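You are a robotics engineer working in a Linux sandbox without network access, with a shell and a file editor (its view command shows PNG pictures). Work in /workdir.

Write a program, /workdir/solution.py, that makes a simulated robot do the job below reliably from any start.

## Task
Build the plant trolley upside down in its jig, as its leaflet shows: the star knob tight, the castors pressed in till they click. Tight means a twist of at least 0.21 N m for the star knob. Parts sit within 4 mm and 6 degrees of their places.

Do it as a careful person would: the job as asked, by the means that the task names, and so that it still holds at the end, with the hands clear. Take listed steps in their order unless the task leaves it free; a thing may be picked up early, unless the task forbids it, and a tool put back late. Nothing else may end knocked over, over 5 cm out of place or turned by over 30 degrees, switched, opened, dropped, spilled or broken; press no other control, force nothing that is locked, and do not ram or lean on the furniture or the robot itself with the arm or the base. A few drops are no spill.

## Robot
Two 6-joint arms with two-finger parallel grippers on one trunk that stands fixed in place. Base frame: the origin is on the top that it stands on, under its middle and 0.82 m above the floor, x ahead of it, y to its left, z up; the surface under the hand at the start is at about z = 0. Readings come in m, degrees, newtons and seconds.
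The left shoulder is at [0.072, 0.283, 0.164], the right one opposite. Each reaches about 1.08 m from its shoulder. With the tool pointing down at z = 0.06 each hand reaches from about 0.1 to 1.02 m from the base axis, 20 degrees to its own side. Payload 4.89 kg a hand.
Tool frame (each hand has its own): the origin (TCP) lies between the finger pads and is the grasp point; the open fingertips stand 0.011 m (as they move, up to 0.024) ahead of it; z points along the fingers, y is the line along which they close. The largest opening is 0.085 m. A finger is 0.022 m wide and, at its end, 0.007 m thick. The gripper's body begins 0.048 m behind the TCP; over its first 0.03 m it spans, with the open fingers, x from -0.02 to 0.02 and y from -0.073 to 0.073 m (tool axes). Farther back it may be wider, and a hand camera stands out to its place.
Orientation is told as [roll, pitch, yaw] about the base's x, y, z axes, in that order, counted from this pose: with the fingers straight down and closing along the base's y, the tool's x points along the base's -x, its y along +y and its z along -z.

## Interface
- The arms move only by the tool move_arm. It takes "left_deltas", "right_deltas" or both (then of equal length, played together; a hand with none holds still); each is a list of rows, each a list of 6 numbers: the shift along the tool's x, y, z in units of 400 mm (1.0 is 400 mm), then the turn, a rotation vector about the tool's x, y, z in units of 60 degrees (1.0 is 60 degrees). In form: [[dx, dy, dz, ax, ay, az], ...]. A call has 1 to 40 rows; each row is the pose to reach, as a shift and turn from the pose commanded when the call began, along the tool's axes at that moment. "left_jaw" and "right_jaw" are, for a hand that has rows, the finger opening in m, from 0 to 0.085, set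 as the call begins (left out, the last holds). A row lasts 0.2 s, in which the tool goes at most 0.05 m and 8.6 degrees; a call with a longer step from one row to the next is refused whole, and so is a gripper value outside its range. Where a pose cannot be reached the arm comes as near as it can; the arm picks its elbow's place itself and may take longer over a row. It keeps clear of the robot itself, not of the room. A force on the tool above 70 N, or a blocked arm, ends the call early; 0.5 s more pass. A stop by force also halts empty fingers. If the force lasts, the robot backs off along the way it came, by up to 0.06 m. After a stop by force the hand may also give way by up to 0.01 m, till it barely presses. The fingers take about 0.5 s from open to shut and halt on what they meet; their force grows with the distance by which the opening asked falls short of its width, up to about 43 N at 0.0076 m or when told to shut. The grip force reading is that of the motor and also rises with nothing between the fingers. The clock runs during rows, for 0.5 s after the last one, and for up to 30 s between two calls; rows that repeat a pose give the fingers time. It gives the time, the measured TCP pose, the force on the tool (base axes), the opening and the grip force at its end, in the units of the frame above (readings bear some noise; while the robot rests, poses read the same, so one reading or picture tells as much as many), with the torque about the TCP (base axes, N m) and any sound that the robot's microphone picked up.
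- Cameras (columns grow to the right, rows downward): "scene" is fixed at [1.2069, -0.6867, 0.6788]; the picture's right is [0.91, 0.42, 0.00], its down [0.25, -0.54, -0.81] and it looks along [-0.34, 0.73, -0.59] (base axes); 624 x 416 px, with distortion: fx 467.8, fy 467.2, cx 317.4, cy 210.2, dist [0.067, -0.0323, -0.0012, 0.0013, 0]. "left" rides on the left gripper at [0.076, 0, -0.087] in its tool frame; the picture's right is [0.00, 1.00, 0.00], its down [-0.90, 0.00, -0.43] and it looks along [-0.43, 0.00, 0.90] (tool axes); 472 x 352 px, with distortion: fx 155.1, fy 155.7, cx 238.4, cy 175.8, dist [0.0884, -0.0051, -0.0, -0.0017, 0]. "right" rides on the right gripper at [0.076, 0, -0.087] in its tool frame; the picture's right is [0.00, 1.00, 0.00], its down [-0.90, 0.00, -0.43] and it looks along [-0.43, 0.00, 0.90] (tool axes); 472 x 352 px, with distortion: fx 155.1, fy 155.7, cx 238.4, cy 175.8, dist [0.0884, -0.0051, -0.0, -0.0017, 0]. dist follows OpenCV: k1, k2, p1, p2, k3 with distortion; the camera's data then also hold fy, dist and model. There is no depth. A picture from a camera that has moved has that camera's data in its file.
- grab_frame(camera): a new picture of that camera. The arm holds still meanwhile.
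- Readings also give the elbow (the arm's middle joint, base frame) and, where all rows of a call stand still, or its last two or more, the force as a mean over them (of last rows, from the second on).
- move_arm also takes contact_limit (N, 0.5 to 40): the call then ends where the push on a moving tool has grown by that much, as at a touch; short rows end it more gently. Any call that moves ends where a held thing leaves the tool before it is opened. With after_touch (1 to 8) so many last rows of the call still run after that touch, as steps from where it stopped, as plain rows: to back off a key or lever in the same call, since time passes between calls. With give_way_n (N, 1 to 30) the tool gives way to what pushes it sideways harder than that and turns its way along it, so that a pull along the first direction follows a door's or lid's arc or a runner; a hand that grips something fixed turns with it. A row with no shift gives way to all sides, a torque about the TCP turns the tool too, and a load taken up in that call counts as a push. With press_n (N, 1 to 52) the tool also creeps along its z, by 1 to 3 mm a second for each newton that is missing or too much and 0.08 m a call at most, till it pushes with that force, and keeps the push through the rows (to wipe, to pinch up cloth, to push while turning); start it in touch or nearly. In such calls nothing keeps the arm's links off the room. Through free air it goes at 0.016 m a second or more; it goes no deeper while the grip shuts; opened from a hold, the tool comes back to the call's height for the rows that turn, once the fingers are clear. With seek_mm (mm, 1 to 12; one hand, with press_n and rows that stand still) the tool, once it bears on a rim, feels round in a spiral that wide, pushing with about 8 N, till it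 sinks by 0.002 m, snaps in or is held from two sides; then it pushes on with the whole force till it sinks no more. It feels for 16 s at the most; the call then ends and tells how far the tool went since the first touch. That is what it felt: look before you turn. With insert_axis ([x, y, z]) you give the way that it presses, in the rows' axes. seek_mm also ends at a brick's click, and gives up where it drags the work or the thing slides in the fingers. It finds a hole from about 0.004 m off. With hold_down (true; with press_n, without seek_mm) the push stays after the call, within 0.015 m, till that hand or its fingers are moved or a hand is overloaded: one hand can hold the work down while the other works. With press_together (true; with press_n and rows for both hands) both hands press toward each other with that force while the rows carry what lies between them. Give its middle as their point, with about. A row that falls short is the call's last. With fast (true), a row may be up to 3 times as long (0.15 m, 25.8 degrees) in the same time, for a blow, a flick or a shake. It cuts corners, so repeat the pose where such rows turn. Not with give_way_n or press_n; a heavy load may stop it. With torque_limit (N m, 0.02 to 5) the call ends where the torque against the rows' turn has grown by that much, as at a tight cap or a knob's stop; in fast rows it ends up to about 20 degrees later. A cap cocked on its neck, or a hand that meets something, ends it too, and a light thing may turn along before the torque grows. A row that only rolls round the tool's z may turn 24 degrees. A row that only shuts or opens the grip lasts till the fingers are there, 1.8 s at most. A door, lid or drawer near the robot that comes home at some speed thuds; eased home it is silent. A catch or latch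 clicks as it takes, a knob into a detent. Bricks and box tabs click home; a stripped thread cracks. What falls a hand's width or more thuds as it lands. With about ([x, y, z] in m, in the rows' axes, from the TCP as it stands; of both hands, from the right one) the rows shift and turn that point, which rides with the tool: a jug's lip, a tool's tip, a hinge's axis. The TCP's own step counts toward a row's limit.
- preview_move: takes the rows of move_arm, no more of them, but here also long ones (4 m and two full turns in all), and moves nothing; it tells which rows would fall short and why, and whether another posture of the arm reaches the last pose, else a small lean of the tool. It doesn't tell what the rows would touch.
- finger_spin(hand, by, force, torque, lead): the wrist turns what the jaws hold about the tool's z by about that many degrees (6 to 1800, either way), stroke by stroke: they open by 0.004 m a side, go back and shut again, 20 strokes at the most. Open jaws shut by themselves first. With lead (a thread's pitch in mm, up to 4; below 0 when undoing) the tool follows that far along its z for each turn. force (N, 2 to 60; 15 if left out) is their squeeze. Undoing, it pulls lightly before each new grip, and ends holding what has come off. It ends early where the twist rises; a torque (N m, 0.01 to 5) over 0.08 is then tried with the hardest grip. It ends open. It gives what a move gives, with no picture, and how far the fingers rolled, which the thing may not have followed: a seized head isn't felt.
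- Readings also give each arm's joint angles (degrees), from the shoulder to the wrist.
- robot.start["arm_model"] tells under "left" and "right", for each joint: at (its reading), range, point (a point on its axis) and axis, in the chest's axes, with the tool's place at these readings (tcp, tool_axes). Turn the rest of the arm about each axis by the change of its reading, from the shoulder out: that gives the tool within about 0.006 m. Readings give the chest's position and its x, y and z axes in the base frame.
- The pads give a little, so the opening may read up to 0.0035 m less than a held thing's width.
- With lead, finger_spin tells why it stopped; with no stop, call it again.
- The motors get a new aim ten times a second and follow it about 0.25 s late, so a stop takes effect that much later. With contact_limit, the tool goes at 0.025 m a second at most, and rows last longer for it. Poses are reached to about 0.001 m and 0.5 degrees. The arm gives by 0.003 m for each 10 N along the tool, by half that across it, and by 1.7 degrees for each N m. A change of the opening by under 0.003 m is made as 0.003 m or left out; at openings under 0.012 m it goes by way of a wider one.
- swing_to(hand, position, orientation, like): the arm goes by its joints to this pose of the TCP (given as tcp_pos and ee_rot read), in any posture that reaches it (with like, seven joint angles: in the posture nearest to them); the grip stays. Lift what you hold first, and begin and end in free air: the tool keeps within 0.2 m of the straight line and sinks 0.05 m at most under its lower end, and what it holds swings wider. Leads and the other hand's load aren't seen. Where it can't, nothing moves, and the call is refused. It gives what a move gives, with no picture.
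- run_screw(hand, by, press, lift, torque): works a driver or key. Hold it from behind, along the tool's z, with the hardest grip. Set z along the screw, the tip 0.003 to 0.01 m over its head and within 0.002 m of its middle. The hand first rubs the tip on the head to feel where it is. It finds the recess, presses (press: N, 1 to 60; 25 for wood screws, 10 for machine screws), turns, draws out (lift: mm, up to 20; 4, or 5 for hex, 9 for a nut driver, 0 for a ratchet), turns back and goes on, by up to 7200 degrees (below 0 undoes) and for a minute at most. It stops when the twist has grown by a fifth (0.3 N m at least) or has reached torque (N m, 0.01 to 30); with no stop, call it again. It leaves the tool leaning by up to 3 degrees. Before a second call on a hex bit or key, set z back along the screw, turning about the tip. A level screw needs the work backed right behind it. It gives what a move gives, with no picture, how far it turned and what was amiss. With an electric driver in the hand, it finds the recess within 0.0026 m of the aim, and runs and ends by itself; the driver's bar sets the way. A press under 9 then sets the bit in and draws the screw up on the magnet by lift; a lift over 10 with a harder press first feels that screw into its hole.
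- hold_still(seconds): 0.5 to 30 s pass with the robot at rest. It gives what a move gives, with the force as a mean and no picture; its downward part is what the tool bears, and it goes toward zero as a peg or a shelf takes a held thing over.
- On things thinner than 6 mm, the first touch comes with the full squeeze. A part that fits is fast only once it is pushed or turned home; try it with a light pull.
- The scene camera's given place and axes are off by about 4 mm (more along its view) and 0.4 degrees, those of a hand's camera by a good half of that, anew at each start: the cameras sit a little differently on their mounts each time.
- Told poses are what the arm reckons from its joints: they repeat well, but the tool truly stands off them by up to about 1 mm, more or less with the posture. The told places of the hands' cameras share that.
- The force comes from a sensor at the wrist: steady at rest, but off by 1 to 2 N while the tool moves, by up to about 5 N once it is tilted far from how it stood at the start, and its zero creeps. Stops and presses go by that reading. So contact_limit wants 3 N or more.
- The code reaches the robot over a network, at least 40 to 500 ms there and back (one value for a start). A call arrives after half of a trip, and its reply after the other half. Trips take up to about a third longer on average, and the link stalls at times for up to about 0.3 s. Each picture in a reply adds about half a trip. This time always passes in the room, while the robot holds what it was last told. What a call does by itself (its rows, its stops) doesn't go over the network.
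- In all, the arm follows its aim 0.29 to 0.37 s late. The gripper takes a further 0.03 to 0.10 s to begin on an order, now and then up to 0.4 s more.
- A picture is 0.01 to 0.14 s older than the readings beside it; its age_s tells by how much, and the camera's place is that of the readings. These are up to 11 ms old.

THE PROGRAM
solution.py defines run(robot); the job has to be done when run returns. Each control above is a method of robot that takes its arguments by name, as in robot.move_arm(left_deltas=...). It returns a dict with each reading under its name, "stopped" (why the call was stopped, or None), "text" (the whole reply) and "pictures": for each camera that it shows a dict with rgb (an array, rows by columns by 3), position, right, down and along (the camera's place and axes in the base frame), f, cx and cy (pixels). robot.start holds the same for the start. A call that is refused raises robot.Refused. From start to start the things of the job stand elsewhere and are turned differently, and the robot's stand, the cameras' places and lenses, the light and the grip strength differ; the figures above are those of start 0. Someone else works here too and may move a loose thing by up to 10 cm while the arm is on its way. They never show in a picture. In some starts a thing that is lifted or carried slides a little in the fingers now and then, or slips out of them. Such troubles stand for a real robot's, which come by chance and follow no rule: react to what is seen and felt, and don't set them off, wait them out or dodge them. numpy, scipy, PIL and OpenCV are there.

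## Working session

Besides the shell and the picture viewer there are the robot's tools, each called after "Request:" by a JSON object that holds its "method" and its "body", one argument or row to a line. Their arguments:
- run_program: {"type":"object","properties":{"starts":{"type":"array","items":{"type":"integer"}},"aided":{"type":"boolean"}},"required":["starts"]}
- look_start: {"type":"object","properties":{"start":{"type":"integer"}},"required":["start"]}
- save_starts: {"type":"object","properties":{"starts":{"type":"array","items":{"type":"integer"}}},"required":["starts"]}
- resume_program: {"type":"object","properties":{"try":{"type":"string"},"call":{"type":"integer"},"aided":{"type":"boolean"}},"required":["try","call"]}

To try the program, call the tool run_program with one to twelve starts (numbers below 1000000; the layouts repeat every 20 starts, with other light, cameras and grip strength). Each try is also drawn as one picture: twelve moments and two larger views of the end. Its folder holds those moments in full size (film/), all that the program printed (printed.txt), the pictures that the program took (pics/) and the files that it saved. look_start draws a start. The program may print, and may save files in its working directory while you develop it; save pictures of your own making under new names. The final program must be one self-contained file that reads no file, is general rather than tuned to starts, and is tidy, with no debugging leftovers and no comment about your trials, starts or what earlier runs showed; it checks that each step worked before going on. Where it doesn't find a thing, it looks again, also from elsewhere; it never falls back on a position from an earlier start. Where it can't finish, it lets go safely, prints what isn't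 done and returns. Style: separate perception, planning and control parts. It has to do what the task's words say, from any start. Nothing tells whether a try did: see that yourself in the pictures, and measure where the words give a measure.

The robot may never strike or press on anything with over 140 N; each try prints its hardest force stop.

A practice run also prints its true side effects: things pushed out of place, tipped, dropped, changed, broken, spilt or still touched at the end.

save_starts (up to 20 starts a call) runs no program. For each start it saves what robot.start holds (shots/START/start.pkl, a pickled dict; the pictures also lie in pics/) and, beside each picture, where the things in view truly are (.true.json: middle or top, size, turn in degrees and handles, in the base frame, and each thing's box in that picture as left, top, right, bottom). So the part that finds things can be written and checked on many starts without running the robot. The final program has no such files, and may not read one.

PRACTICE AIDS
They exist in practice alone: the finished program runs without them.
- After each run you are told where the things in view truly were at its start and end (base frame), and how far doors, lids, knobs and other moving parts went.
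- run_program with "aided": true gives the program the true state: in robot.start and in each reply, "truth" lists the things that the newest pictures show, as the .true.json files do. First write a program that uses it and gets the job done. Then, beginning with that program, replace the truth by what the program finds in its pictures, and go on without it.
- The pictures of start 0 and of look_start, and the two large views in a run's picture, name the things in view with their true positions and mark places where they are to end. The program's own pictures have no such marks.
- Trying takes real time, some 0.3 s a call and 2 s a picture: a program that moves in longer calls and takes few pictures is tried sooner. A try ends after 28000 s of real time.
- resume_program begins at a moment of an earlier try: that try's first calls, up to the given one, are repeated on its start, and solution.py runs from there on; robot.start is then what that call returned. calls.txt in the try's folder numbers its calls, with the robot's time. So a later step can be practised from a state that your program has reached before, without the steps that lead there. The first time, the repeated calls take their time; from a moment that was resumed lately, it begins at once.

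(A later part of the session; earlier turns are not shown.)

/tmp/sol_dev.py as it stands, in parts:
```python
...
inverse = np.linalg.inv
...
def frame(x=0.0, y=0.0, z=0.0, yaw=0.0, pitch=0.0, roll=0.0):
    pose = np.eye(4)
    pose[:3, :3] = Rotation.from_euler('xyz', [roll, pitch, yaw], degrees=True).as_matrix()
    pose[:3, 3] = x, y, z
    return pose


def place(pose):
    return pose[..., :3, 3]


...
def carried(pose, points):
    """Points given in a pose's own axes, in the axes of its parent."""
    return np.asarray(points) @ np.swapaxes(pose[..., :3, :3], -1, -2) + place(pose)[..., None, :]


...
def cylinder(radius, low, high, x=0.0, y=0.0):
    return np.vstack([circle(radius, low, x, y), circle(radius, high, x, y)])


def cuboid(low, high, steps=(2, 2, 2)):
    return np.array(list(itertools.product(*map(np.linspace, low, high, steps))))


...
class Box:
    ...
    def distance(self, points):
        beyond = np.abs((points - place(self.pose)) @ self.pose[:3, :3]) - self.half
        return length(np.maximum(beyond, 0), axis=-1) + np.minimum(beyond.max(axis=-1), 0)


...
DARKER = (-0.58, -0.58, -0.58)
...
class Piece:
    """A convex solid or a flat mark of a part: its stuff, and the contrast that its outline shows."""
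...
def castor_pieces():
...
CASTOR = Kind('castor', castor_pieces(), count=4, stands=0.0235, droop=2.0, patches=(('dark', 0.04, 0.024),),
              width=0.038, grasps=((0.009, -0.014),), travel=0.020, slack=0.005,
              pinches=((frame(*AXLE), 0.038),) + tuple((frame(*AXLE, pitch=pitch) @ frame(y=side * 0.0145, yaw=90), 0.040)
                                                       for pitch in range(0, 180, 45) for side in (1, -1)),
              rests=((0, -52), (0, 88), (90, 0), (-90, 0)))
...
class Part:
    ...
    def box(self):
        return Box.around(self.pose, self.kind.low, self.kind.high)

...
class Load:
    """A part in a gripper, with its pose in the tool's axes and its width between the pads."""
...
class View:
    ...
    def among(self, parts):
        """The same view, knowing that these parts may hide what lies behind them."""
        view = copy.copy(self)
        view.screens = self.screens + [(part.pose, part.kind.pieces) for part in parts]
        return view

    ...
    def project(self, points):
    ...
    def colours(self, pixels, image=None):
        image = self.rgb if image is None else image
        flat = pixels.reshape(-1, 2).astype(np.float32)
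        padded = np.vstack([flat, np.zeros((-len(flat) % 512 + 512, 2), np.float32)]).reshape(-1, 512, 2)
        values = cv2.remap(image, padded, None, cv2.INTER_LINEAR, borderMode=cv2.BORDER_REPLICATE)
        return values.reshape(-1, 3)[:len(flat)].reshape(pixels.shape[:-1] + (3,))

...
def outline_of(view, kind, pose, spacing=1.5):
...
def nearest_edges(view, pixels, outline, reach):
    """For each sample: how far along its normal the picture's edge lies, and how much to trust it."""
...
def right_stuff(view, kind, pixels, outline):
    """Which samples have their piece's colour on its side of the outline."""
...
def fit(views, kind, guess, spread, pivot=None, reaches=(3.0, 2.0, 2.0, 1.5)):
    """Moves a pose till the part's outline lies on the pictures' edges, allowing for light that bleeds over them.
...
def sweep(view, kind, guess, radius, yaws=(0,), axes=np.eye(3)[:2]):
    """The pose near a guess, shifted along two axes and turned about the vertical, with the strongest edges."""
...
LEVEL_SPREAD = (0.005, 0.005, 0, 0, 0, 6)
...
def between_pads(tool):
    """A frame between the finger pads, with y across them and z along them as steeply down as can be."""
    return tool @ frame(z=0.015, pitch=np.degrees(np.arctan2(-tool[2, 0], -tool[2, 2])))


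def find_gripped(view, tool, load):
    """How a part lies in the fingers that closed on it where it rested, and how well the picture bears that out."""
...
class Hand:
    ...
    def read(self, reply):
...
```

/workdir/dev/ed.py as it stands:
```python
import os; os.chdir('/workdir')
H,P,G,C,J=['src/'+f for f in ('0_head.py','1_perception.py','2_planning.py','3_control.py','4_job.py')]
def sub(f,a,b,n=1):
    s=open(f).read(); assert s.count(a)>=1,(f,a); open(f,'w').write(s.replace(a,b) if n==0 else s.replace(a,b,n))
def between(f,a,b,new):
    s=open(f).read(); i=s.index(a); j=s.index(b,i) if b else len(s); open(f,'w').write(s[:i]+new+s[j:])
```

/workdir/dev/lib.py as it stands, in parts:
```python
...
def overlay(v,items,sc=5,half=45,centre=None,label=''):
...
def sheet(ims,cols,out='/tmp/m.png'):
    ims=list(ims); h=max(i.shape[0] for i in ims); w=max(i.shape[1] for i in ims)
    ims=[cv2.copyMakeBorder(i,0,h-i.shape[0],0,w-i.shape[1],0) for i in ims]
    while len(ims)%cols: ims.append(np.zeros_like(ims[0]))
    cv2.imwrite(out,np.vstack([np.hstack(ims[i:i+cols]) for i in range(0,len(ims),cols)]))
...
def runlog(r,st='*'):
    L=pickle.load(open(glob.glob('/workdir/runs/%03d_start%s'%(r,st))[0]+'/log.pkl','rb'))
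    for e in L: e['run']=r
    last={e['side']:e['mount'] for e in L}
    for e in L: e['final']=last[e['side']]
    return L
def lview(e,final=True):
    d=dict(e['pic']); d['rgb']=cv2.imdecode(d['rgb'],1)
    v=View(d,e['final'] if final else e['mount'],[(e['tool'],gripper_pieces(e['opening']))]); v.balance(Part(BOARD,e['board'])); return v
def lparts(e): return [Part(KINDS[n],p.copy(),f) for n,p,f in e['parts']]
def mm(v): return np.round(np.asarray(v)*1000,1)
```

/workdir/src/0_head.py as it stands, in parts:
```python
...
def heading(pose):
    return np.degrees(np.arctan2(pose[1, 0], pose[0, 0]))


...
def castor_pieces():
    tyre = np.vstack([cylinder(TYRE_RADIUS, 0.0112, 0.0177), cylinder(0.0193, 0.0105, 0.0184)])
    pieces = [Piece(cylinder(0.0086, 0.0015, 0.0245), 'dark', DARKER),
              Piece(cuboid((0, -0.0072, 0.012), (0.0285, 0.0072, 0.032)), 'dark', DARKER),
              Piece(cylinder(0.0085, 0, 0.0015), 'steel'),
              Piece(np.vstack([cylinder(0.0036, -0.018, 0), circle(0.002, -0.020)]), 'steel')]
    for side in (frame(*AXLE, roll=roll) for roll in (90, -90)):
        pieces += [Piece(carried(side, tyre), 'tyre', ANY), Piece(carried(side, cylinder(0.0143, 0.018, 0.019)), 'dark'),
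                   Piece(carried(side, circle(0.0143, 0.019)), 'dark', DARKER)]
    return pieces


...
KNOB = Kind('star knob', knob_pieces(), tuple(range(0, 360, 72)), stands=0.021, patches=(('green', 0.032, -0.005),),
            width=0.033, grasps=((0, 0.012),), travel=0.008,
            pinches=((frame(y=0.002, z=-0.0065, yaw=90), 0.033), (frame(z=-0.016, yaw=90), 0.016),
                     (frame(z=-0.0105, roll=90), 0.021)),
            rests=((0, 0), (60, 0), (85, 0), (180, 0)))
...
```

Request:
{"method": "run_program", "body": {
  "starts": [105,106],
  "aided": true
}}

```text
start 105: the program ran to its end; ended at 193 s after 69 calls; force stops 0; side effects: tr cross is still touched; picture: runs/016_start105/film.png
truly, at the start (base frame, m): cross beam middle [0.855, -0.125, 0.024], turned -180.0 degrees; wide washer middle [0.95, 0.2, 0.026], turned 90.0 degrees; end guard middle [0.926, -0.295, 0.021], turned 180.0 degrees; castor socket middle [0.955, 0.305, 0.027], turned 90.0 degrees; end guard middle [0.93, -0.203, 0.021], turned 90.0 degrees; castor socket middle [0.955, 0.365, 0.027], turned 90.0 degrees; end guard middle [0.82, -0.299, 0.021], turned -90.0 degrees; castor socket middle [0.955, 0.425, 0.027], turned 90.0 degrees; end guard middle [0.816, -0.207, 0.021], turned 180.0 degrees; castor socket middle [0.955, 0.485, 0.027], turned 90.0 degrees; star knob middle [0.76, 0.2, 0.023], turned 90.0 degrees; twin castor middle [0.755, 0.354, 0.049], turned 90.0 degrees; twin castor middle [0.755, 0.469, 0.049], turned 90.0 degrees; twin castor middle [0.84, 0.354, 0.049], turned 90.0 degrees; twin castor middle [0.84, 0.469, 0.049], turned 90.0 degrees; pencil middle [0.425, -0.14, 0.004], turned -95.0 degrees
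truly, at the end (base frame, m): cross beam middle [0.811, 0.089, 0.091], turned -180.0 degrees; wide washer middle [0.95, 0.2, 0.026], turned 90.0 degrees; end guard middle [0.926, -0.295, 0.021], turned -180.0 degrees; castor socket middle [0.955, 0.305, 0.027], turned 90.0 degrees; end guard middle [0.93, -0.203, 0.021], turned 90.0 degrees; castor socket middle [0.955, 0.365, 0.027], turned 90.0 degrees; end guard middle [0.82, -0.299, 0.021], turned -90.0 degrees; castor socket middle [0.955, 0.425, 0.027], turned 90.0 degrees; end guard middle [0.816, -0.207, 0.021], turned -180.0 degrees; castor socket middle [0.955, 0.485, 0.027], turned 90.0 degrees; star knob middle [0.76, 0.2, 0.023], turned 90.0 degrees; twin castor middle [0.755, 0.354, 0.049], turned 90.0 degrees; twin castor middle [0.755, 0.469, 0.049], turned 90.0 degrees; twin castor middle [0.84, 0.354, 0.049], turned 90.0 degrees; twin castor middle [0.84, 0.469, 0.049], turned 90.0 degrees; studded beam middle [0.855, 0.09, 0.03], turned 90.0 degrees
[34 74] stock False [('studded beam', [0.856, 0.087], 90), ('cross beam', [0.854, -0.126], 180), ('washer', [0.949, 0.201], 0), ('star knob', [0.759, 0.2], 68), ('end guard', [0.82, -0.209], 180), ('end guard', [0.82, -0.298], -90), ('end guard', [0.931, -0.21], 90), ('end guard', [0.931, -0.298], 179), ('socket', [0.954, 0.426], 0), ('socket', [0.954, 0.366], 0), ('socket', [0.954, 0.305], 0), ('socket', [0.954, 0.486], 0), ('castor', [0.838, 0.343], 88), ('castor', [0.839, 0.457], 89), ('castor', [0.753, 0.34], 90)]
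Traceback (most recent call last):
  File "solution.py", line 2020, in run
    try: _run(G.robot)
         ~~~~^^^^^^^^^
  File "solution.py", line 1884, in run
    build(fitter, world)
    ~~~~~^^^^^^^^^^^^^^^
  File "solution.py", line 1858, in build
    cross = fitter.install(Seat(CROSS_BEAM, studded, frame(yaw=90)))
  File "solution.py", line 1835, in install
    self.fetch(seat)
    ~~~~~~~~~~^^^^^^
  File "solution.py", line 1806, in fetch
    self.deliver(hand, transfer.target)
    ~~~~~~~~~~~~^^^^^^^^^^^^^^^^^^^^^^^
  File "solution.py", line 1814, in deliver
    self.finish(hand, seat, self.insert(hand, seat))
                            ~~~~~~~~~~~^^^^^^^^^^^^
  File "solution.py", line 1748, in insert
    target = sight_seat(self.carry(hand, seat), seat, self.world)
                        ~~~~~~~~~~^^^^^^^^^^^^
  File "solution.py", line 1730, in carry
    before, load.hold = load.hold, find_held(view, hand.pose, load)
                                   ~~~~~~~~~^^^^^^^^^^^^^^^^^^^^^^^
  File "solution.py", line 1936, in <lambda>
    old = globals()[name]; globals()[name] = lambda *a, **k: f(old, *a, **k)
                                                             ~^^^^^^^^^^^^^^
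  File "solution.py", line 1975, in _
    say('held', k.name, 'SLID' * r[1], 'nom %.2f best %.2f' % (DEBUG[0][0] - 0.17, best[0]), 'shift', mm(place(r[0]) - place(load.hold)), 'turn', np.degrees(twist_between(load.hold, r[0])[3:]), vs_truth(k, tool @ r[0]), loud=r[1] or best[0] < 0.5 or off(k, tool @ r[0])); return h
                        ~~~~~~~^~~~~~
TypeError: can't multiply sequence by non-int of type 'numpy.bool'
[69 193] real 429 s, cpu 218 s

start 106: the program ran to its end; ended at 134 s after 46 calls; force stops 0; side effects: tr cross is still touched; picture: runs/016_start106/film.png
truly, at the start (base frame, m): cross beam middle [0.855, -0.125, 0.024], turned -180.0 degrees; wide washer middle [0.95, 0.2, 0.026], turned 90.0 degrees; end guard middle [0.926, -0.295, 0.021], turned 180.0 degrees; castor socket middle [0.955, 0.305, 0.027], turned 90.0 degrees; end guard middle [0.93, -0.203, 0.021], turned 90.0 degrees; castor socket middle [0.955, 0.365, 0.027], turned 90.0 degrees; end guard middle [0.82, -0.299, 0.021], turned -90.0 degrees; castor socket middle [0.955, 0.425, 0.027], turned 90.0 degrees; end guard middle [0.816, -0.207, 0.021], turned 180.0 degrees; castor socket middle [0.955, 0.485, 0.027], turned 90.0 degrees; star knob middle [0.76, 0.2, 0.023], turned 90.0 degrees; twin castor middle [0.755, 0.354, 0.049], turned 90.0 degrees; twin castor middle [0.755, 0.469, 0.049], turned 90.0 degrees; twin castor middle [0.84, 0.354, 0.049], turned 90.0 degrees; twin castor middle [0.84, 0.469, 0.049], turned 90.0 degrees; trolley leaflet middle [0.576, 0.08, 0.133], turned 89.0 degrees
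truly, at the end (base frame, m): cross beam middle [0.813, 0.087, 0.091], turned -180.0 degrees; wide washer middle [0.95, 0.2, 0.026], turned 90.0 degrees; end guard middle [0.926, -0.295, 0.021], turned -180.0 degrees; castor socket middle [0.955, 0.305, 0.027], turned 90.0 degrees; end guard middle [0.93, -0.203, 0.021], turned 90.0 degrees; castor socket middle [0.955, 0.365, 0.027], turned 90.0 degrees; end guard middle [0.82, -0.299, 0.021], turned -90.0 degrees; castor socket middle [0.955, 0.425, 0.027], turned 90.0 degrees; end guard middle [0.816, -0.207, 0.021], turned -180.0 degrees; castor socket middle [0.955, 0.485, 0.027], turned 90.0 degrees; star knob middle [0.76, 0.2, 0.023], turned 90.0 degrees; twin castor middle [0.755, 0.354, 0.049], turned 90.0 degrees; twin castor middle [0.755, 0.469, 0.049], turned 90.0 degrees; twin castor middle [0.84, 0.354, 0.049], turned 90.0 degrees; twin castor middle [0.84, 0.469, 0.049], turned 90.0 degrees; studded beam middle [0.855, 0.09, 0.03], turned 90.0 degrees
Traceback (most recent call last):
  File "solution.py", line 2020, in run
    try: _run(G.robot)
         ~~~~^^^^^^^^^
  File "solution.py", line 1884, in run
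    build(fitter, world)
    ~~~~~^^^^^^^^^^^^^^^
  File "solution.py", line 1858, in build
    cross = fitter.install(Seat(CROSS_BEAM, studded, frame(yaw=90)))
  File "solution.py", line 1835, in install
    self.fetch(seat)
    ~~~~~~~~~~^^^^^^
  File "solution.py", line 1806, in fetch
    self.deliver(hand, transfer.target)
    ~~~~~~~~~~~~^^^^^^^^^^^^^^^^^^^^^^^
  File "solution.py", line 1814, in deliver
    self.finish(hand, seat, self.insert(hand, seat))
                            ~~~~~~~~~~~^^^^^^^^^^^^
  File "solution.py", line 1748, in insert
    target = sight_seat(self.carry(hand, seat), seat, self.world)
                        ~~~~~~~~~~^^^^^^^^^^^^
  File "solution.py", line 1730, in carry
    before, load.hold = load.hold, find_held(view, hand.pose, load)
                                   ~~~~~~~~~^^^^^^^^^^^^^^^^^^^^^^^
  File "solution.py", line 1936, in <lambda>
    old = globals()[name]; globals()[name] = lambda *a, **k: f(old, *a, **k)
                                                             ~^^^^^^^^^^^^^^
  File "solution.py", line 1975, in _
    say('held', k.name, 'SLID' * r[1], 'nom %.2f best %.2f' % (DEBUG[0][0] - 0.17, best[0]), 'shift', mm(place(r[0]) - place(load.hold)), 'turn', np.degrees(twist_between(load.hold, r[0])[3:]), vs_truth(k, tool @ r[0]), loud=r[1] or best[0] < 0.5 or off(k, tool @ r[0])); return h
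                        ~~~~~~~^~~~~~
TypeError: can't multiply sequence by non-int of type 'numpy.bool'
[46 134] real 267 s, cpu 104 s
```

```bash
cd /workdir && sed -i "s/'SLID' \* r\[1\]/'SLID' * bool(r[1])/" dev/tail.py; cat /tmp/q6.txt; cat runs/016_start105/log.txt | cut -c1-220; cat runs/016_start106/log.txt | cut -c1-220; cd dev; python3 q6.py 16 105
```

```text
100 marks 11 [('s', 1), ('s', 2), ('s', 4), ('h', 6), ('h', 7), ('h', 7), ('h', 6), ('h', 4), ('h', 8), ('h', 7), ('h', 5)] 10s
   left [0.1 0.2 2.9] [-0.01 -0.27 -0.21] (14, 0.06325986674075779)
   right [2.9 2.2 2.8] [-0.18  0.21 -0.16] (24, 0.07882880786927161)
   board [854.7  87.7  12. ] [854.4  89.6  12. ] leaf [679.5  75.    0. ] [679.8  74.6   0. ] 0.4 0.48
   cross beam 5s  0.97#0 0.96#1
   washer     3s  0.93#2 0.93#2 0.57!!(112,0) 0.55!!(103,0) 0.54!!(194,0)
   star knob  9s  0.87#3 0.83#3
   end guard  7s  0.94#4 0.92#5 0.88#6 0.86#7
   socket     7s  0.92#9 0.92#10 0.90#8 0.89#11 0.66!!(222,0) 0.66!!(199,0) 0.65!!(202,0) 0.63!!(261,0) 0.59!!(237,0) 0.55!!(190,0)
   castor     47s  0.73#12 0.73#12 0.69#14 0.69#14 0.69#14 0.68#13 0.66#15 0.66#15
101 marks 11 [('s', 2), ('s', 4), ('s', 4), ('h', 2), ('h', 1), ('h', 0), ('h', 2), ('h', 2), ('h', 2), ('h', 4), ('h', 1)] 13s
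   left [ 1.2  0.2 -4.6] [ 0.06 -0.03 -0.11] (14, 0.050366703031933475)
   right [ 1.3 -0.2 -2.1] [ 0.01  0.02 -0.09] (25, 0.03945753818055664)
   board [854.4  83.9  12. ] [854.3  89.4  12. ] leaf [680.5 134.   -0. ] [679.1 132.6  -0. ] -1.5 0.74
   cross beam 7s  1.00#0 0.93#1
   washer     3s  0.93#2 0.93#2 0.56!!(195,0) 0.56!!(124,0) 0.54!!(196,0) 0.52!!(104,0) 0.51!!(291,0)
   star knob  21s  0.87#3
   end guard  25s  0.95#4 0.93#5 0.88#6 0.86#7
   socket     32s  0.93#10 0.91#9 0.87#8 0.84#11 0.84#11 0.84#11 0.70!!(261,0) 0.69!!(257,0) 0.64!!(225,0) 0.64!!(201,0) 0.63!!(215,0) 0.61!!(186,0) 0.61!!(208,0) 0.59!!(303,0) 0.57!!(300,0)
   castor     81s  0.74#12 0.74#12 0.72#14 0.71#14 0.69#14 0.68#15 0.67#15 0.66#13
102 marks 9 [('h', 2), ('h', 4), ('h', 3), ('h', 4), ('h', 0), ('h', 5), ('h', 2), ('h', 4), ('h', 118)] 13s
   left [ 1.  -0.3 -7.5] [ 0.19  0.08 -0.04] (13, 0.14175104695470964)
   right [ 1.1 -1.3  2. ] [0.02 0.1  0.04] (26, 0.06600238856339757)
   board [849.1  89.3  12. ] [854.   89.5  12. ] leaf [684.1  72.9   0. ] [678.8  70.9   0. ] -0.2 0.55
   cross beam 6s  0.99#0 0.95#1
   washer     3s  0.92#2 0.92#2 0.54!!(197,0) 0.53!!(192,0) 0.52!!(180,0)
   star knob  11s  0.79#3 0.78#3 0.78#3 0.77#3
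   end guard  14s  0.94#4 0.93#5 0.85#6 0.83#7 0.82#7
   socket     18s  0.91#10 0.91#9 0.90#11 0.89#8 0.61!!(304,0) 0.61!!(287,0) 0.59!!(213,0) 0.59!!(225,0) 0.58!!(219,0) 0.58!!(258,0) 0.55!!(762,0)
   castor     64s  0.69#14 0.68#14 0.68#12 0.68#12 0.64#14 0.63#13 0.60#15 0.59#15
103 marks 9 [('s', 6), ('h', 2), ('h', 2), ('h', 2), ('h', 2), ('h', 3), ('h', 1), ('h', 2), ('h', 7)] 29s
   left [-2.5  1.5 -1.4] [-0.3  -0.05  0.08] (10, 0.0654170174136226)
   right [-3.6  1.1  1.6] [ 0.06  0.2  -0.07] (24, 0.04786526443443506)
   board [850.6  91.8  12. ] [855.   88.7  12. ] leaf [687.7 102.   -0. ] [686.6 104.4  -0. ] -1.5 0.73
   cross beam 5s  0.99#0 0.98#1
   washer     4s  0.93#2 0.93#2 0.58!!(197,0) 0.56!!(193,0) 0.54!!(105,0) 0.51!!(290,0) 0.51!!(164,0)
   star knob  12s  0.84#3 0.82#3 0.82#3 0.82#3
   end guard  9s  0.95#4 0.93#5 0.86#6 0.79#7 0.78#7
   socket     7s  0.93#10 0.91#9 0.87#8 0.84#11 0.83#11 0.81#11 0.66!!(265,0) 0.63!!(259,0) 0.61!!(217,0) 0.60!!(205,0) 0.60!!(288,0) 0.60!!(201,0) 0.56!!(217,0)
   castor     45s  0.72#12 0.72#13 0.72#12 0.69#14 0.69#14 0.69#14 0.65#15 0.65#15
[27 59] mount [-0.1  0.9  3.4] [0.07, -0.0, 0.03] 25 0.10 marks 11
[34 74] mount [-0.8  0.3  2.7] [-0.04, -0.1, -0.11] 10 0.03 marks 11
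[34 74] stock False [('studded beam', [0.856, 0.087], 90), ('cross beam', [0.854, -0.126], 180), ('washer', [0.949, 0.201], 0), ('star knob', [0.759, 0.2], 68), ('end guard', [0.82, -0.209], 180), ('end guard', [0.82, -0
[58 144] stock True [('studded beam', [0.856, 0.087], 90), ('cross beam', [0.854, -0.126], 180), ('washer', [0.949, 0.201], 0), ('star knob', [0.759, 0.2], 68), ('end guard', [0.82, -0.209], 180), ('end guard', [0.82, -0
[58 144] board [854.2  90.9  12. ] leaflet [686.7 126.7   0. ] -1.2
[58 144] == plan cross beam right [ 853.8 -126.3   36. ] yaw 180 tilt 0 cost 1.9 plain lean 4 -> seat [855.7  87.5  36. ] yaw 180 tilt 0 0s
[61 182] sight cross beam True 0.88 moved [ 1.7 -0.9  0. ] -0.0 true-est [-0.5  2.2 -0. ] dyaw 0 dtilt -0
[66 189] gripped 1.00 shift [-0.7  1.4 -0.4] true-est [ 0.1  2.6 -0.3] dyaw -0 dtilt -0
[66 189] gripped w 0.044
[69 193] real 429 s, cpu 218 s
[27 66] mount [-0.2 -1.5 -0.8] [-0.19, 0.05, 0.21] 25 0.06 marks 11
[34 82] mount [-1.8  0.9 -2.9] [-0.11, -0.05, -0.06] 8 0.01 marks 11
[34 82] stock True [('cross beam', [0.855, -0.124], 0), ('studded beam', [0.857, 0.089], 90), ('washer', [0.951, 0.199], 0), ('star knob', [0.761, 0.2], 0), ('end guard', [0.82, -0.207], 180), ('end guard', [0.82, -0.294
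[34 82] board [855.7  88.   12. ] leaflet [688.3  75.1   0. ] -1.0
[34 82] == plan cross beam right [ 855.1 -124.5   36. ] yaw -0 tilt 0 cost 3.1 plain lean 4 -> seat [856.8  89.1  36. ] yaw -180 tilt 0 0s
[38 122] sight cross beam True 1.00 moved [-0.1  0.4  0. ] -0.0 true-est [-0.  -0.9 -0. ] dyaw 0 dtilt -0
[43 129] gripped 1.00 shift [ 0.3 -1.3  0.1] true-est [-0.4 -1.2  0.1] dyaw 0 dtilt -0
[43 129] gripped w 0.044
[46 134] real 267 s, cpu 104 s
105 marks 11 [('s', 1), ('s', 2), ('h', 4), ('h', 5), ('h', 6), ('h', 4), ('h', 3), ('h', 2), ('h', 7), ('h', 3), ('h', 5)] 15s
   left [-0.8  0.3  2.7] [-0.04 -0.1  -0.11] (10, 0.031419122870616434)
   right [-0.1  0.9  3.4] [ 0.07 -0.    0.03] (25, 0.095110504519198)
   board [861.3  91.2  12. ] [854.2  90.9  12. ] leaf [686.6 126.7   0. ] [684.3 126.    0. ] -1.7 0.67
   cross beam 7s  1.00#0 0.93#1
   washer     4s  0.93#2 0.93#2 0.62!!(103,0) 0.58!!(196,0) 0.57!!(196,0) 0.55!!(129,0) 0.52!!(104,0) 0.52!!(293,0) 0.51!!(115,0) 0.50!!(295,0)
   star knob  13s  0.87#3
   end guard  11s  0.95#4 0.93#5 0.85#6 0.85#6 0.84#6 0.84#7 0.83#7
   socket     8s  0.85#10 0.84#9 0.82#9 0.80#8 0.79#11 0.78#8 0.78#11 0.77#11 0.76#8 0.68!!(261,0) 0.67!!(200,0) 0.67!!(215,0) 0.64!!(216,0) 0.63!!(271,0) 0.59!!(210,0) 0.58!!(192,0) 0.57!!(299,0) 0.53!!(294,0)
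   castor     54s  0.74#14 0.72#14 0.72#15 0.72#14 0.71#15 0.71#12 0.71#12 0.64#13
```

```bash
cd /workdir/dev && cat > s1.py <<'EOF'
from lib import *
import collections
RUNS=eval(open('/workdir/dev/runs.txt').read()); ims=[]; stat=collections.defaultdict(list)
def detail(v,k,q,tag):
    o=outline_of(v,k,q); px=v.project(carried(q,o.points)); g,t=nearest_edges(v,px,o,1.5); rs=right_stuff(v,k,px,o)
    for n in np.unique(o.owners):
        m=o.owners==n; stat[tag,n].append((m.sum(),t[m].mean(),(np.abs(g[m])<1.1).mean(),rs[m].mean(),np.average(g[m],weights=t[m]+1e-6)))
for r,st in RUNS:
    for e in runlog(r,st):
        if e['tag'] not in('pick','put'): continue
        P=lparts(e); v=lview(e)
        if e['load']:
            p=P[e['load'][0]]
            if p.kind is not CASTOR: continue
            q=e['tool']@find_gripped(v,e['tool'],Load(p,e['load'][1],0.038))[0]; tag='held'
        else:
            p=P[e['part']]; tag=e['tag']
            if p.kind is not CASTOR: continue
            v=v.among([o for o in P if o is not p and p.box.distance(place(o.pose))<0.15])
            q,m=fit([v],p.kind,sweep(v,p.kind,p.pose,0.005),LEVEL_SPREAD)
        detail(v,CASTOR,q,tag)
        if st in(101,103) and sum(t==tag for t,_ in ims)<4: ims.append((tag,overlay(v,[(CASTOR,q)],5,38,label='%s %d:%d'%(tag,st,e['n']))))
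for k,a in sorted(stat.items()): print(k,len(a),np.mean(a,axis=0).round(2))
sheet([i for _,i in sorted(ims,key=lambda i:i[0])],4)
EOF
python3 s1.py
```

```text
('held', np.int64(0)) 9 [35.78  0.87  0.76  0.98 -0.  ]
('held', np.int64(1)) 9 [57.78  0.62  0.45  0.86 -0.38]
('held', np.int64(4)) 9 [79.56  0.9   0.76  1.    0.07]
('held', np.int64(7)) 9 [66.33  0.85  0.66  1.    0.05]
('pick', np.int64(0)) 13 [24.54  0.91  0.82  1.    0.13]
('pick', np.int64(1)) 13 [39.92  0.57  0.25  1.    0.63]
('pick', np.int64(4)) 13 [59.15  0.97  0.93  1.   -0.04]
('pick', np.int64(7)) 13 [59.08  0.97  0.92  1.    0.02]
('put', np.int64(0)) 7 [24.57  0.84  0.81  1.    0.19]
('put', np.int64(1)) 7 [39.14  0.58  0.34  1.    0.34]
('put', np.int64(4)) 7 [59.29  0.98  0.89  1.   -0.11]
('put', np.int64(7)) 7 [59.29  0.97  0.91  1.   -0.03]
```

View /tmp/m.png

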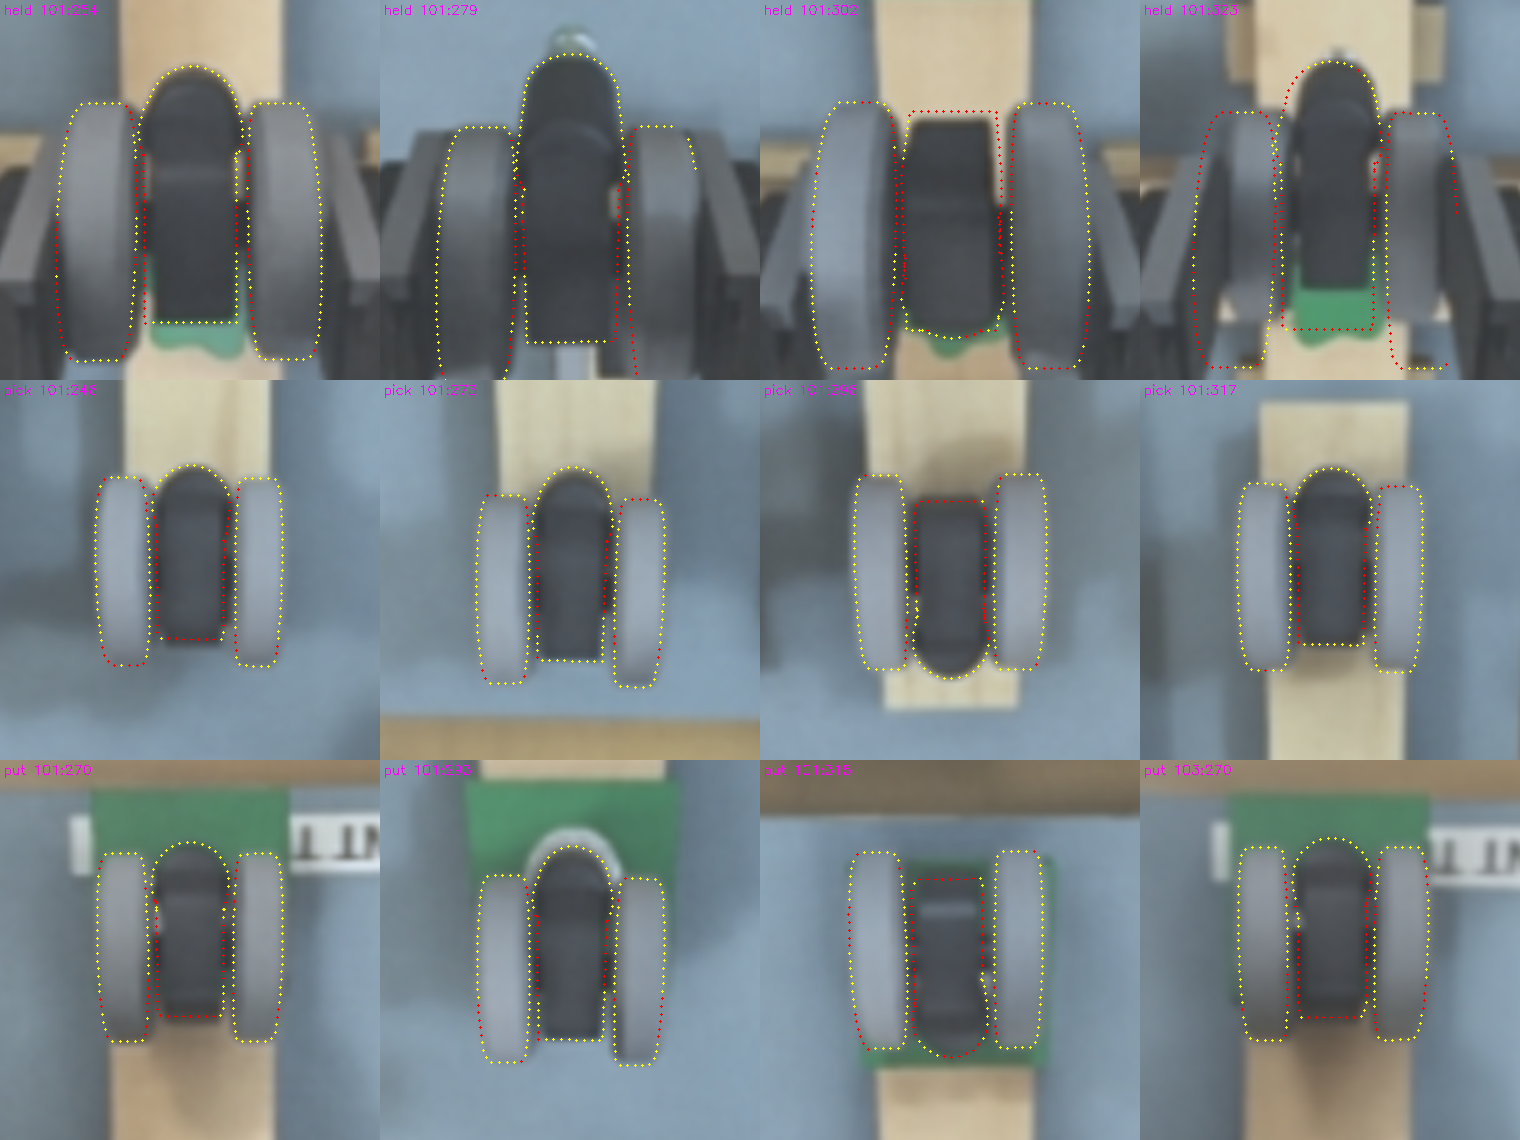

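```bash
cd /workdir/dev && cat > s2.py <<'EOF'
from lib import *
import collections
RUNS=eval(open('/workdir/dev/runs.txt').read()); items=[]
def model(xr,zl,zt,yh=0.0072,front=True):
    p=castor_pieces(); p[1]=Piece(cuboid((0,-yh,zl),(xr-0.001,yh,zt)),'dark'); p.append(Piece(cuboid((xr-0.003,-yh,zl),(xr,yh,zt)),'dark',DARKER))
    return replace(CASTOR,pieces=p)
bare=model(0.0285,0.012,0.032); bare.pieces[-1].contrast=None
for r,st in RUNS:
    for e in runlog(r,st):
        if e['tag'] not in('pick','put'): continue
        P=lparts(e)
        if e['load']:
            p=P[e['load'][0]]
            if p.kind is not CASTOR or (st,e['n'])==(101,323): continue
            v=lview(e); p.kind=bare; q=e['tool']@find_gripped(v,e['tool'],Load(p,e['load'][1],0.038))[0]; tag='held'
        else:
            p=P[e['part']]; tag=e['tag']
            if p.kind is not CASTOR: continue
            v=lview(e).among([o for o in P if o is not p and p.box.distance(place(o.pose))<0.15])
            q,m=fit([v],bare,sweep(v,bare,p.pose,0.005),LEVEL_SPREAD)
        # measure rear silhouette line: in part axes, ray from eye through strongest dark->light edge along centre line
        eye=place(inverse(q)@v.pose); xs=np.arange(0.018,0.045,0.0002); z0=0.025
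        pts=np.c_[xs,0*xs,0*xs+z0]; c=np.mean([v.colours(v.project(carried(q,pts+(0,dy,0)))).mean(axis=-1) for dy in(-0.003,0,0.003)],axis=0)
        g=np.gradient(c); x=xs[g.argmax()]; ang=np.degrees(np.arctan2(eye[0]-x,eye[2]-z0))
        items.append((ang,x,tag,st,e['n'],g.max()))
for a,x,*r in sorted(items): print('%5.0f %.1f'%(a,x*1000),'model %.1f'%(1000*max(0.0285-(z-0.025)*np.tan(np.radians(a)) for z in(0.012,0.032))),r[:3],'%.1f'%r[3])
EOF
python3 s2.py
```

```text
  -46 37.8 model 35.8 ['held', 103, 279] 4.9
  -46 36.4 model 35.7 ['held', 101, 279] 8.2
  -33 33.2 model 33.1 ['held', 103, 323] 13.5
  -25 31.4 model 31.8 ['held', 100, 270] 5.8
  -24 32.2 model 31.7 ['held', 101, 254] 10.1
  -22 31.8 model 31.3 ['held', 103, 256] 5.5
  -20 30.6 model 31.0 ['pick', 104, 122] 6.6
  -19 31.2 model 30.9 ['put', 101, 293] 8.9
  -19 31.0 model 30.9 ['put', 103, 294] 7.4
  -19 30.8 model 30.9 ['pick', 104, 79] 5.3
  -19 30.2 model 30.9 ['pick', 101, 273] 7.9
  -18 30.2 model 30.8 ['pick', 104, 57] 6.0
  -18 30.6 model 30.8 ['pick', 103, 273] 7.6
   -6 30.4 model 29.3 ['put', 103, 335] 7.4
   -6 29.8 model 29.3 ['pick', 101, 317] 4.0
   -5 30.4 model 29.1 ['pick', 103, 317] 5.1
   -1 30.6 model 28.7 ['pick', 104, 100] 3.7
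    2 30.2 model 28.9 ['pick', 101, 246] 3.8
    2 31.2 model 29.0 ['put', 101, 270] 3.8
    2 30.6 model 29.1 ['pick', 100, 262] 3.6
    4 31.0 model 29.5 ['pick', 103, 297] 3.1
    5 32.8 model 29.6 ['put', 101, 315] 2.6
    5 30.8 model 29.7 ['pick', 103, 248] 3.2
    6 31.4 model 29.8 ['put', 103, 270] 1.7
    6 31.4 model 29.8 ['pick', 101, 296] 4.7
    8 22.6 model 30.4 ['put', 103, 315] 2.5
   27 34.2 model 35.1 ['held', 103, 303] 15.7
   28 33.6 model 35.5 ['held', 101, 302] 13.8
```

```bash
cd /workdir/dev && python3 - <<'EOF'
from ed import *
sub(H,'''    pieces = [Piece(cylinder(0.0086, 0.0015, 0.0245), 'dark', DARKER),
              Piece(cuboid((0, -0.0072, 0.012), (0.0285, 0.0072, 0.032)), 'dark', DARKER),
''','''    fork, tail = (carried(frame(0.0292, 0, 0.0265, pitch=-10.6), cuboid((back, -0.007, -0.0076), (0, 0.007, 0.0076)))
                  for back in (-0.028, -0.002))
    pieces = [Piece(cylinder(0.0086, 0.0015, 0.0245), 'dark', DARKER), Piece(fork, 'dark'), Piece(tail, 'dark', DARKER),
''')
EOF
python3 s1.py; python3 reg.py | grep castor; python3 held.py inj | grep castor
```

```text
('held', np.int64(0)) 9 [38.    0.85  0.74  1.    0.01]
('held', np.int64(2)) 9 [21.78  0.85  0.77  0.78 -0.39]
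('held', np.int64(5)) 9 [79.44  0.91  0.77  0.99  0.02]
('held', np.int64(8)) 9 [68.67  0.84  0.7   1.    0.03]
('pick', np.int64(0)) 13 [25.    0.89  0.81  1.    0.11]
('pick', np.int64(2)) 13 [14.    0.92  0.83  1.   -0.31]
('pick', np.int64(5)) 13 [59.15  0.97  0.94  1.   -0.04]
('pick', np.int64(8)) 13 [59.15  0.98  0.92  1.    0.03]
('put', np.int64(0)) 7 [25.57  0.83  0.81  1.    0.18]
('put', np.int64(2)) 7 [14.57  0.87  0.77  0.98 -0.21]
('put', np.int64(5)) 7 [59.29  0.98  0.89  1.   -0.12]
('put', np.int64(8)) 7 [59.29  0.97  0.9   1.   -0.04]
held castor          n  9 match min 0.39 mean 0.72  err mean 1.28 max 2.3
pick castor          n 13 match min 0.81 mean 0.87  err mean 0.46 max 1.2
put castor           n  7 match min 0.70 mean 0.83  err mean 0.63 max 1.2
14/100:80 held star knob 0.15 1.5; 14/100:91 put star knob 0.98 2.2; 14/101:76 held star knob 0.26 0.9; 14/101:323 held castor 0.39 2.3; 14/102:79 pick washer 0.70 3.0; 14/102:85 held washer 0.27 0.9; 14/102:85 seat studded beam 0.54 2.6; 14/103:77 held star knob 0.49 1.8; 14/103:222 held socket 0.55 0.4
castor 11/-0 12/-8 2/0 19/23 0/0 20/23>3/3! 3/0 18/16>16/16! 8/0 0/-7>3/7! 2/0 5/10 19/-0 17/-22>15/22! 8/-0 10/24>3/4!
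```

View /tmp/m.png

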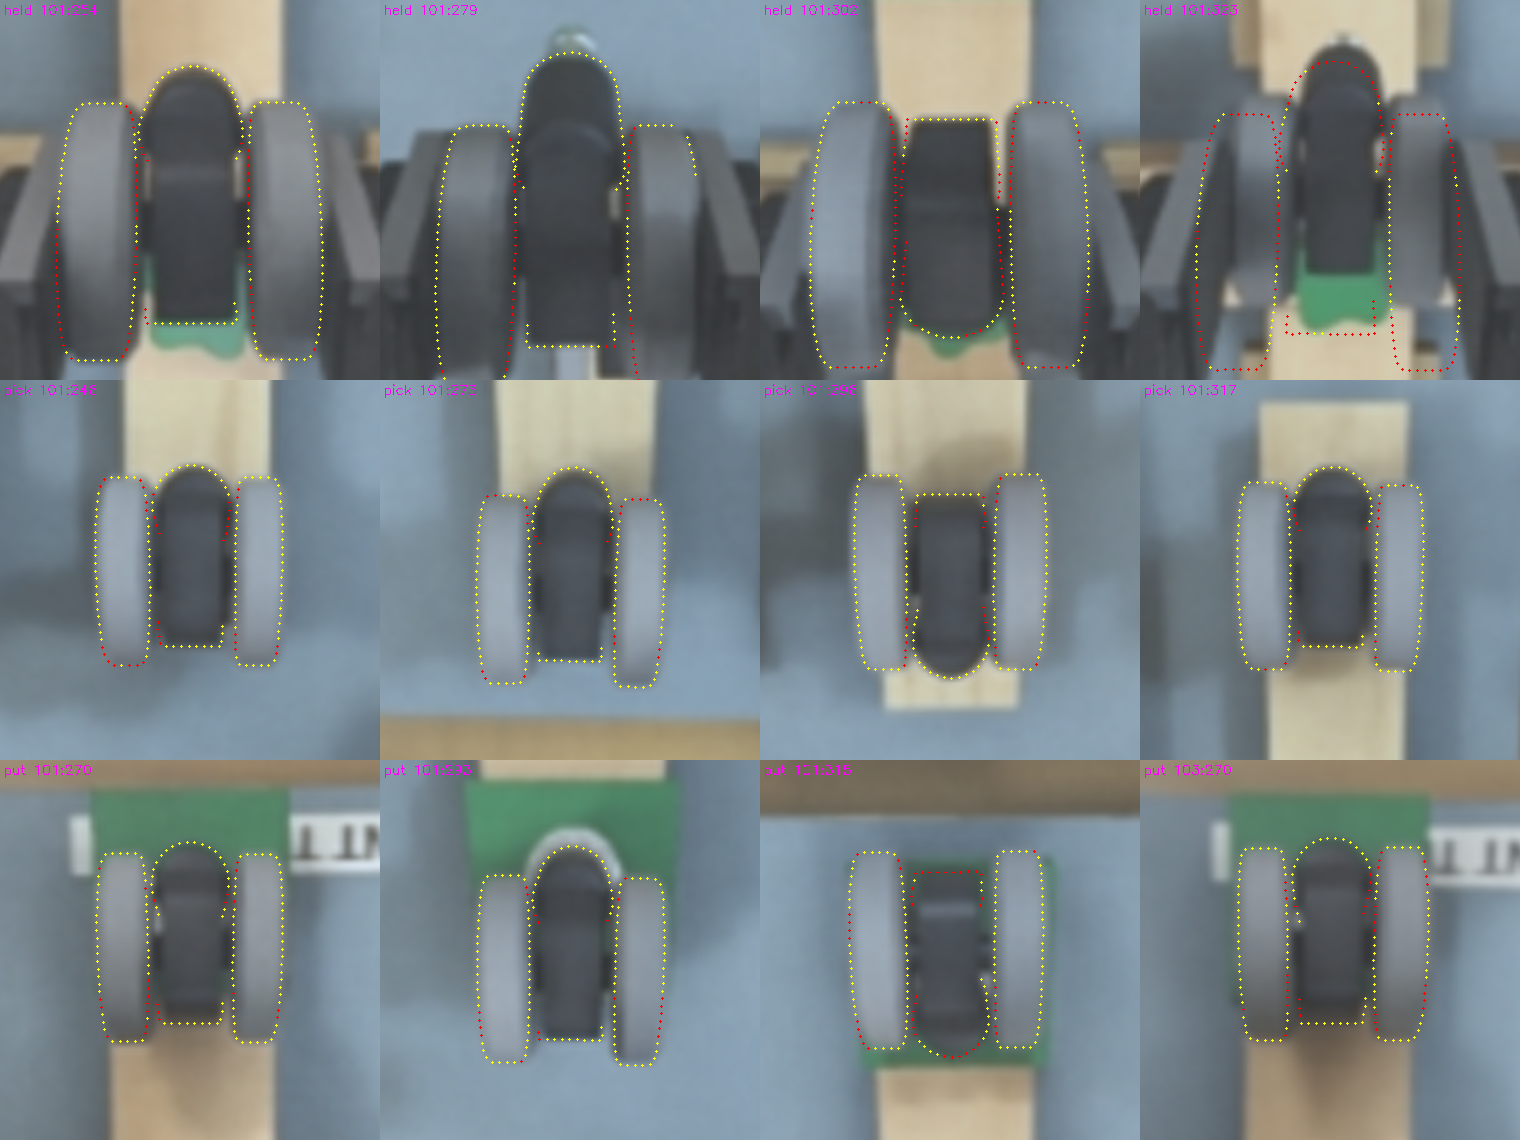

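```bash
cd /workdir/dev && sed -i 's/cuboid((back, -0.007, -0.0076), (0, 0.007, 0.0076))/cuboid((back, -0.0064, -0.0076), (0, 0.0064, 0.0076))/; s/Piece(cylinder(0.0086, 0.0015, 0.0245)/Piece(cylinder(0.0083, 0.0015, 0.0245)/' ../src/0_head.py && python3 s1.py && python3 reg.py | grep "castor  "; cat > s3.py <<'EOF'
from lib import *
RUNS=eval(open('/workdir/dev/runs.txt').read()); ims=[]
for r,st in RUNS:
    for e in runlog(r,st):
        if e['tag'] not in('pick','put'): continue
        P=lparts(e)
        if e['load']:
            p=P[e['load'][0]]
            if p.kind is not KNOB: continue
            v=lview(e); tool=e['tool']; best=max((fit([v],KNOB,tool@e['load'][1]@frame(yaw=y,z=z),(0.002,0.002,0.001,0.3,0.3,10),between_pads(tool),(4.,3.,2.,1.5)) for y in (-24,-12,0,12,24) for z in (0,)),key=lambda f:f[1]); q,m=best
            print(st,e['opening'],m,mm(place(inverse(tool)@q)),mm(place(e['load'][1])),heading(inverse(tool@e['load'][1])@q))
            ims.append(overlay(v,[(KNOB,q)],7,30,label='%d %.2f'%(st,m)))
        else:
            p=P[e['part']]
            if p.kind is not KNOB or e['tag']!='pick' or len(ims)>5: continue
            v=lview(e); q,m=fit([v],KNOB,sweep(v,KNOB,p.pose,0.005,range(0,72,8)),LEVEL_SPREAD); ims.append(overlay(v,[(KNOB,q)],10,21,label='%d %.2f'%(st,m)))
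sheet(ims,3)
EOF
python3 s3.py
```

```text
('held', np.int64(0)) 9 [38.56  0.84  0.77  1.    0.21]
('held', np.int64(2)) 9 [21.    0.92  0.9   0.82  0.08]
('held', np.int64(5)) 9 [79.44  0.92  0.76  1.   -0.  ]
('held', np.int64(8)) 9 [66.56  0.84  0.71  1.    0.08]
('pick', np.int64(0)) 13 [25.62  0.81  0.74  1.    0.27]
('pick', np.int64(2)) 13 [13.    0.91  0.91  1.   -0.07]
('pick', np.int64(5)) 13 [59.15  0.97  0.94  1.   -0.05]
('pick', np.int64(8)) 13 [59.08  0.98  0.91  1.    0.02]
('put', np.int64(0)) 7 [25.86  0.79  0.76  1.    0.38]
('put', np.int64(2)) 7 [13.71  0.83  0.82  0.98  0.07]
('put', np.int64(5)) 7 [59.29  0.98  0.88  1.   -0.13]
('put', np.int64(8)) 7 [59.29  0.98  0.89  1.   -0.04]
held castor          n  9 match min 0.40 mean 0.74  err mean 1.30 max 2.2
pick castor          n 13 match min 0.82 mean 0.87  err mean 0.42 max 1.2
put castor           n  7 match min 0.68 mean 0.83  err mean 0.61 max 1.0
100 0.0328 0.5197404334450498 [ 0.8  1.6 11.6] [ 0.  -1.4 11.7] 0.6946023747628788
101 0.0329 0.664966175650226 [ 1.1  1.7 11.7] [ 0.1 -1.2 11.7] 0.8442234738985182
103 0.0328 0.48682631115602304 [ 0.7  0.3 10.9] [-0.1 -1.2 10.7] -0.1514480523799077
```

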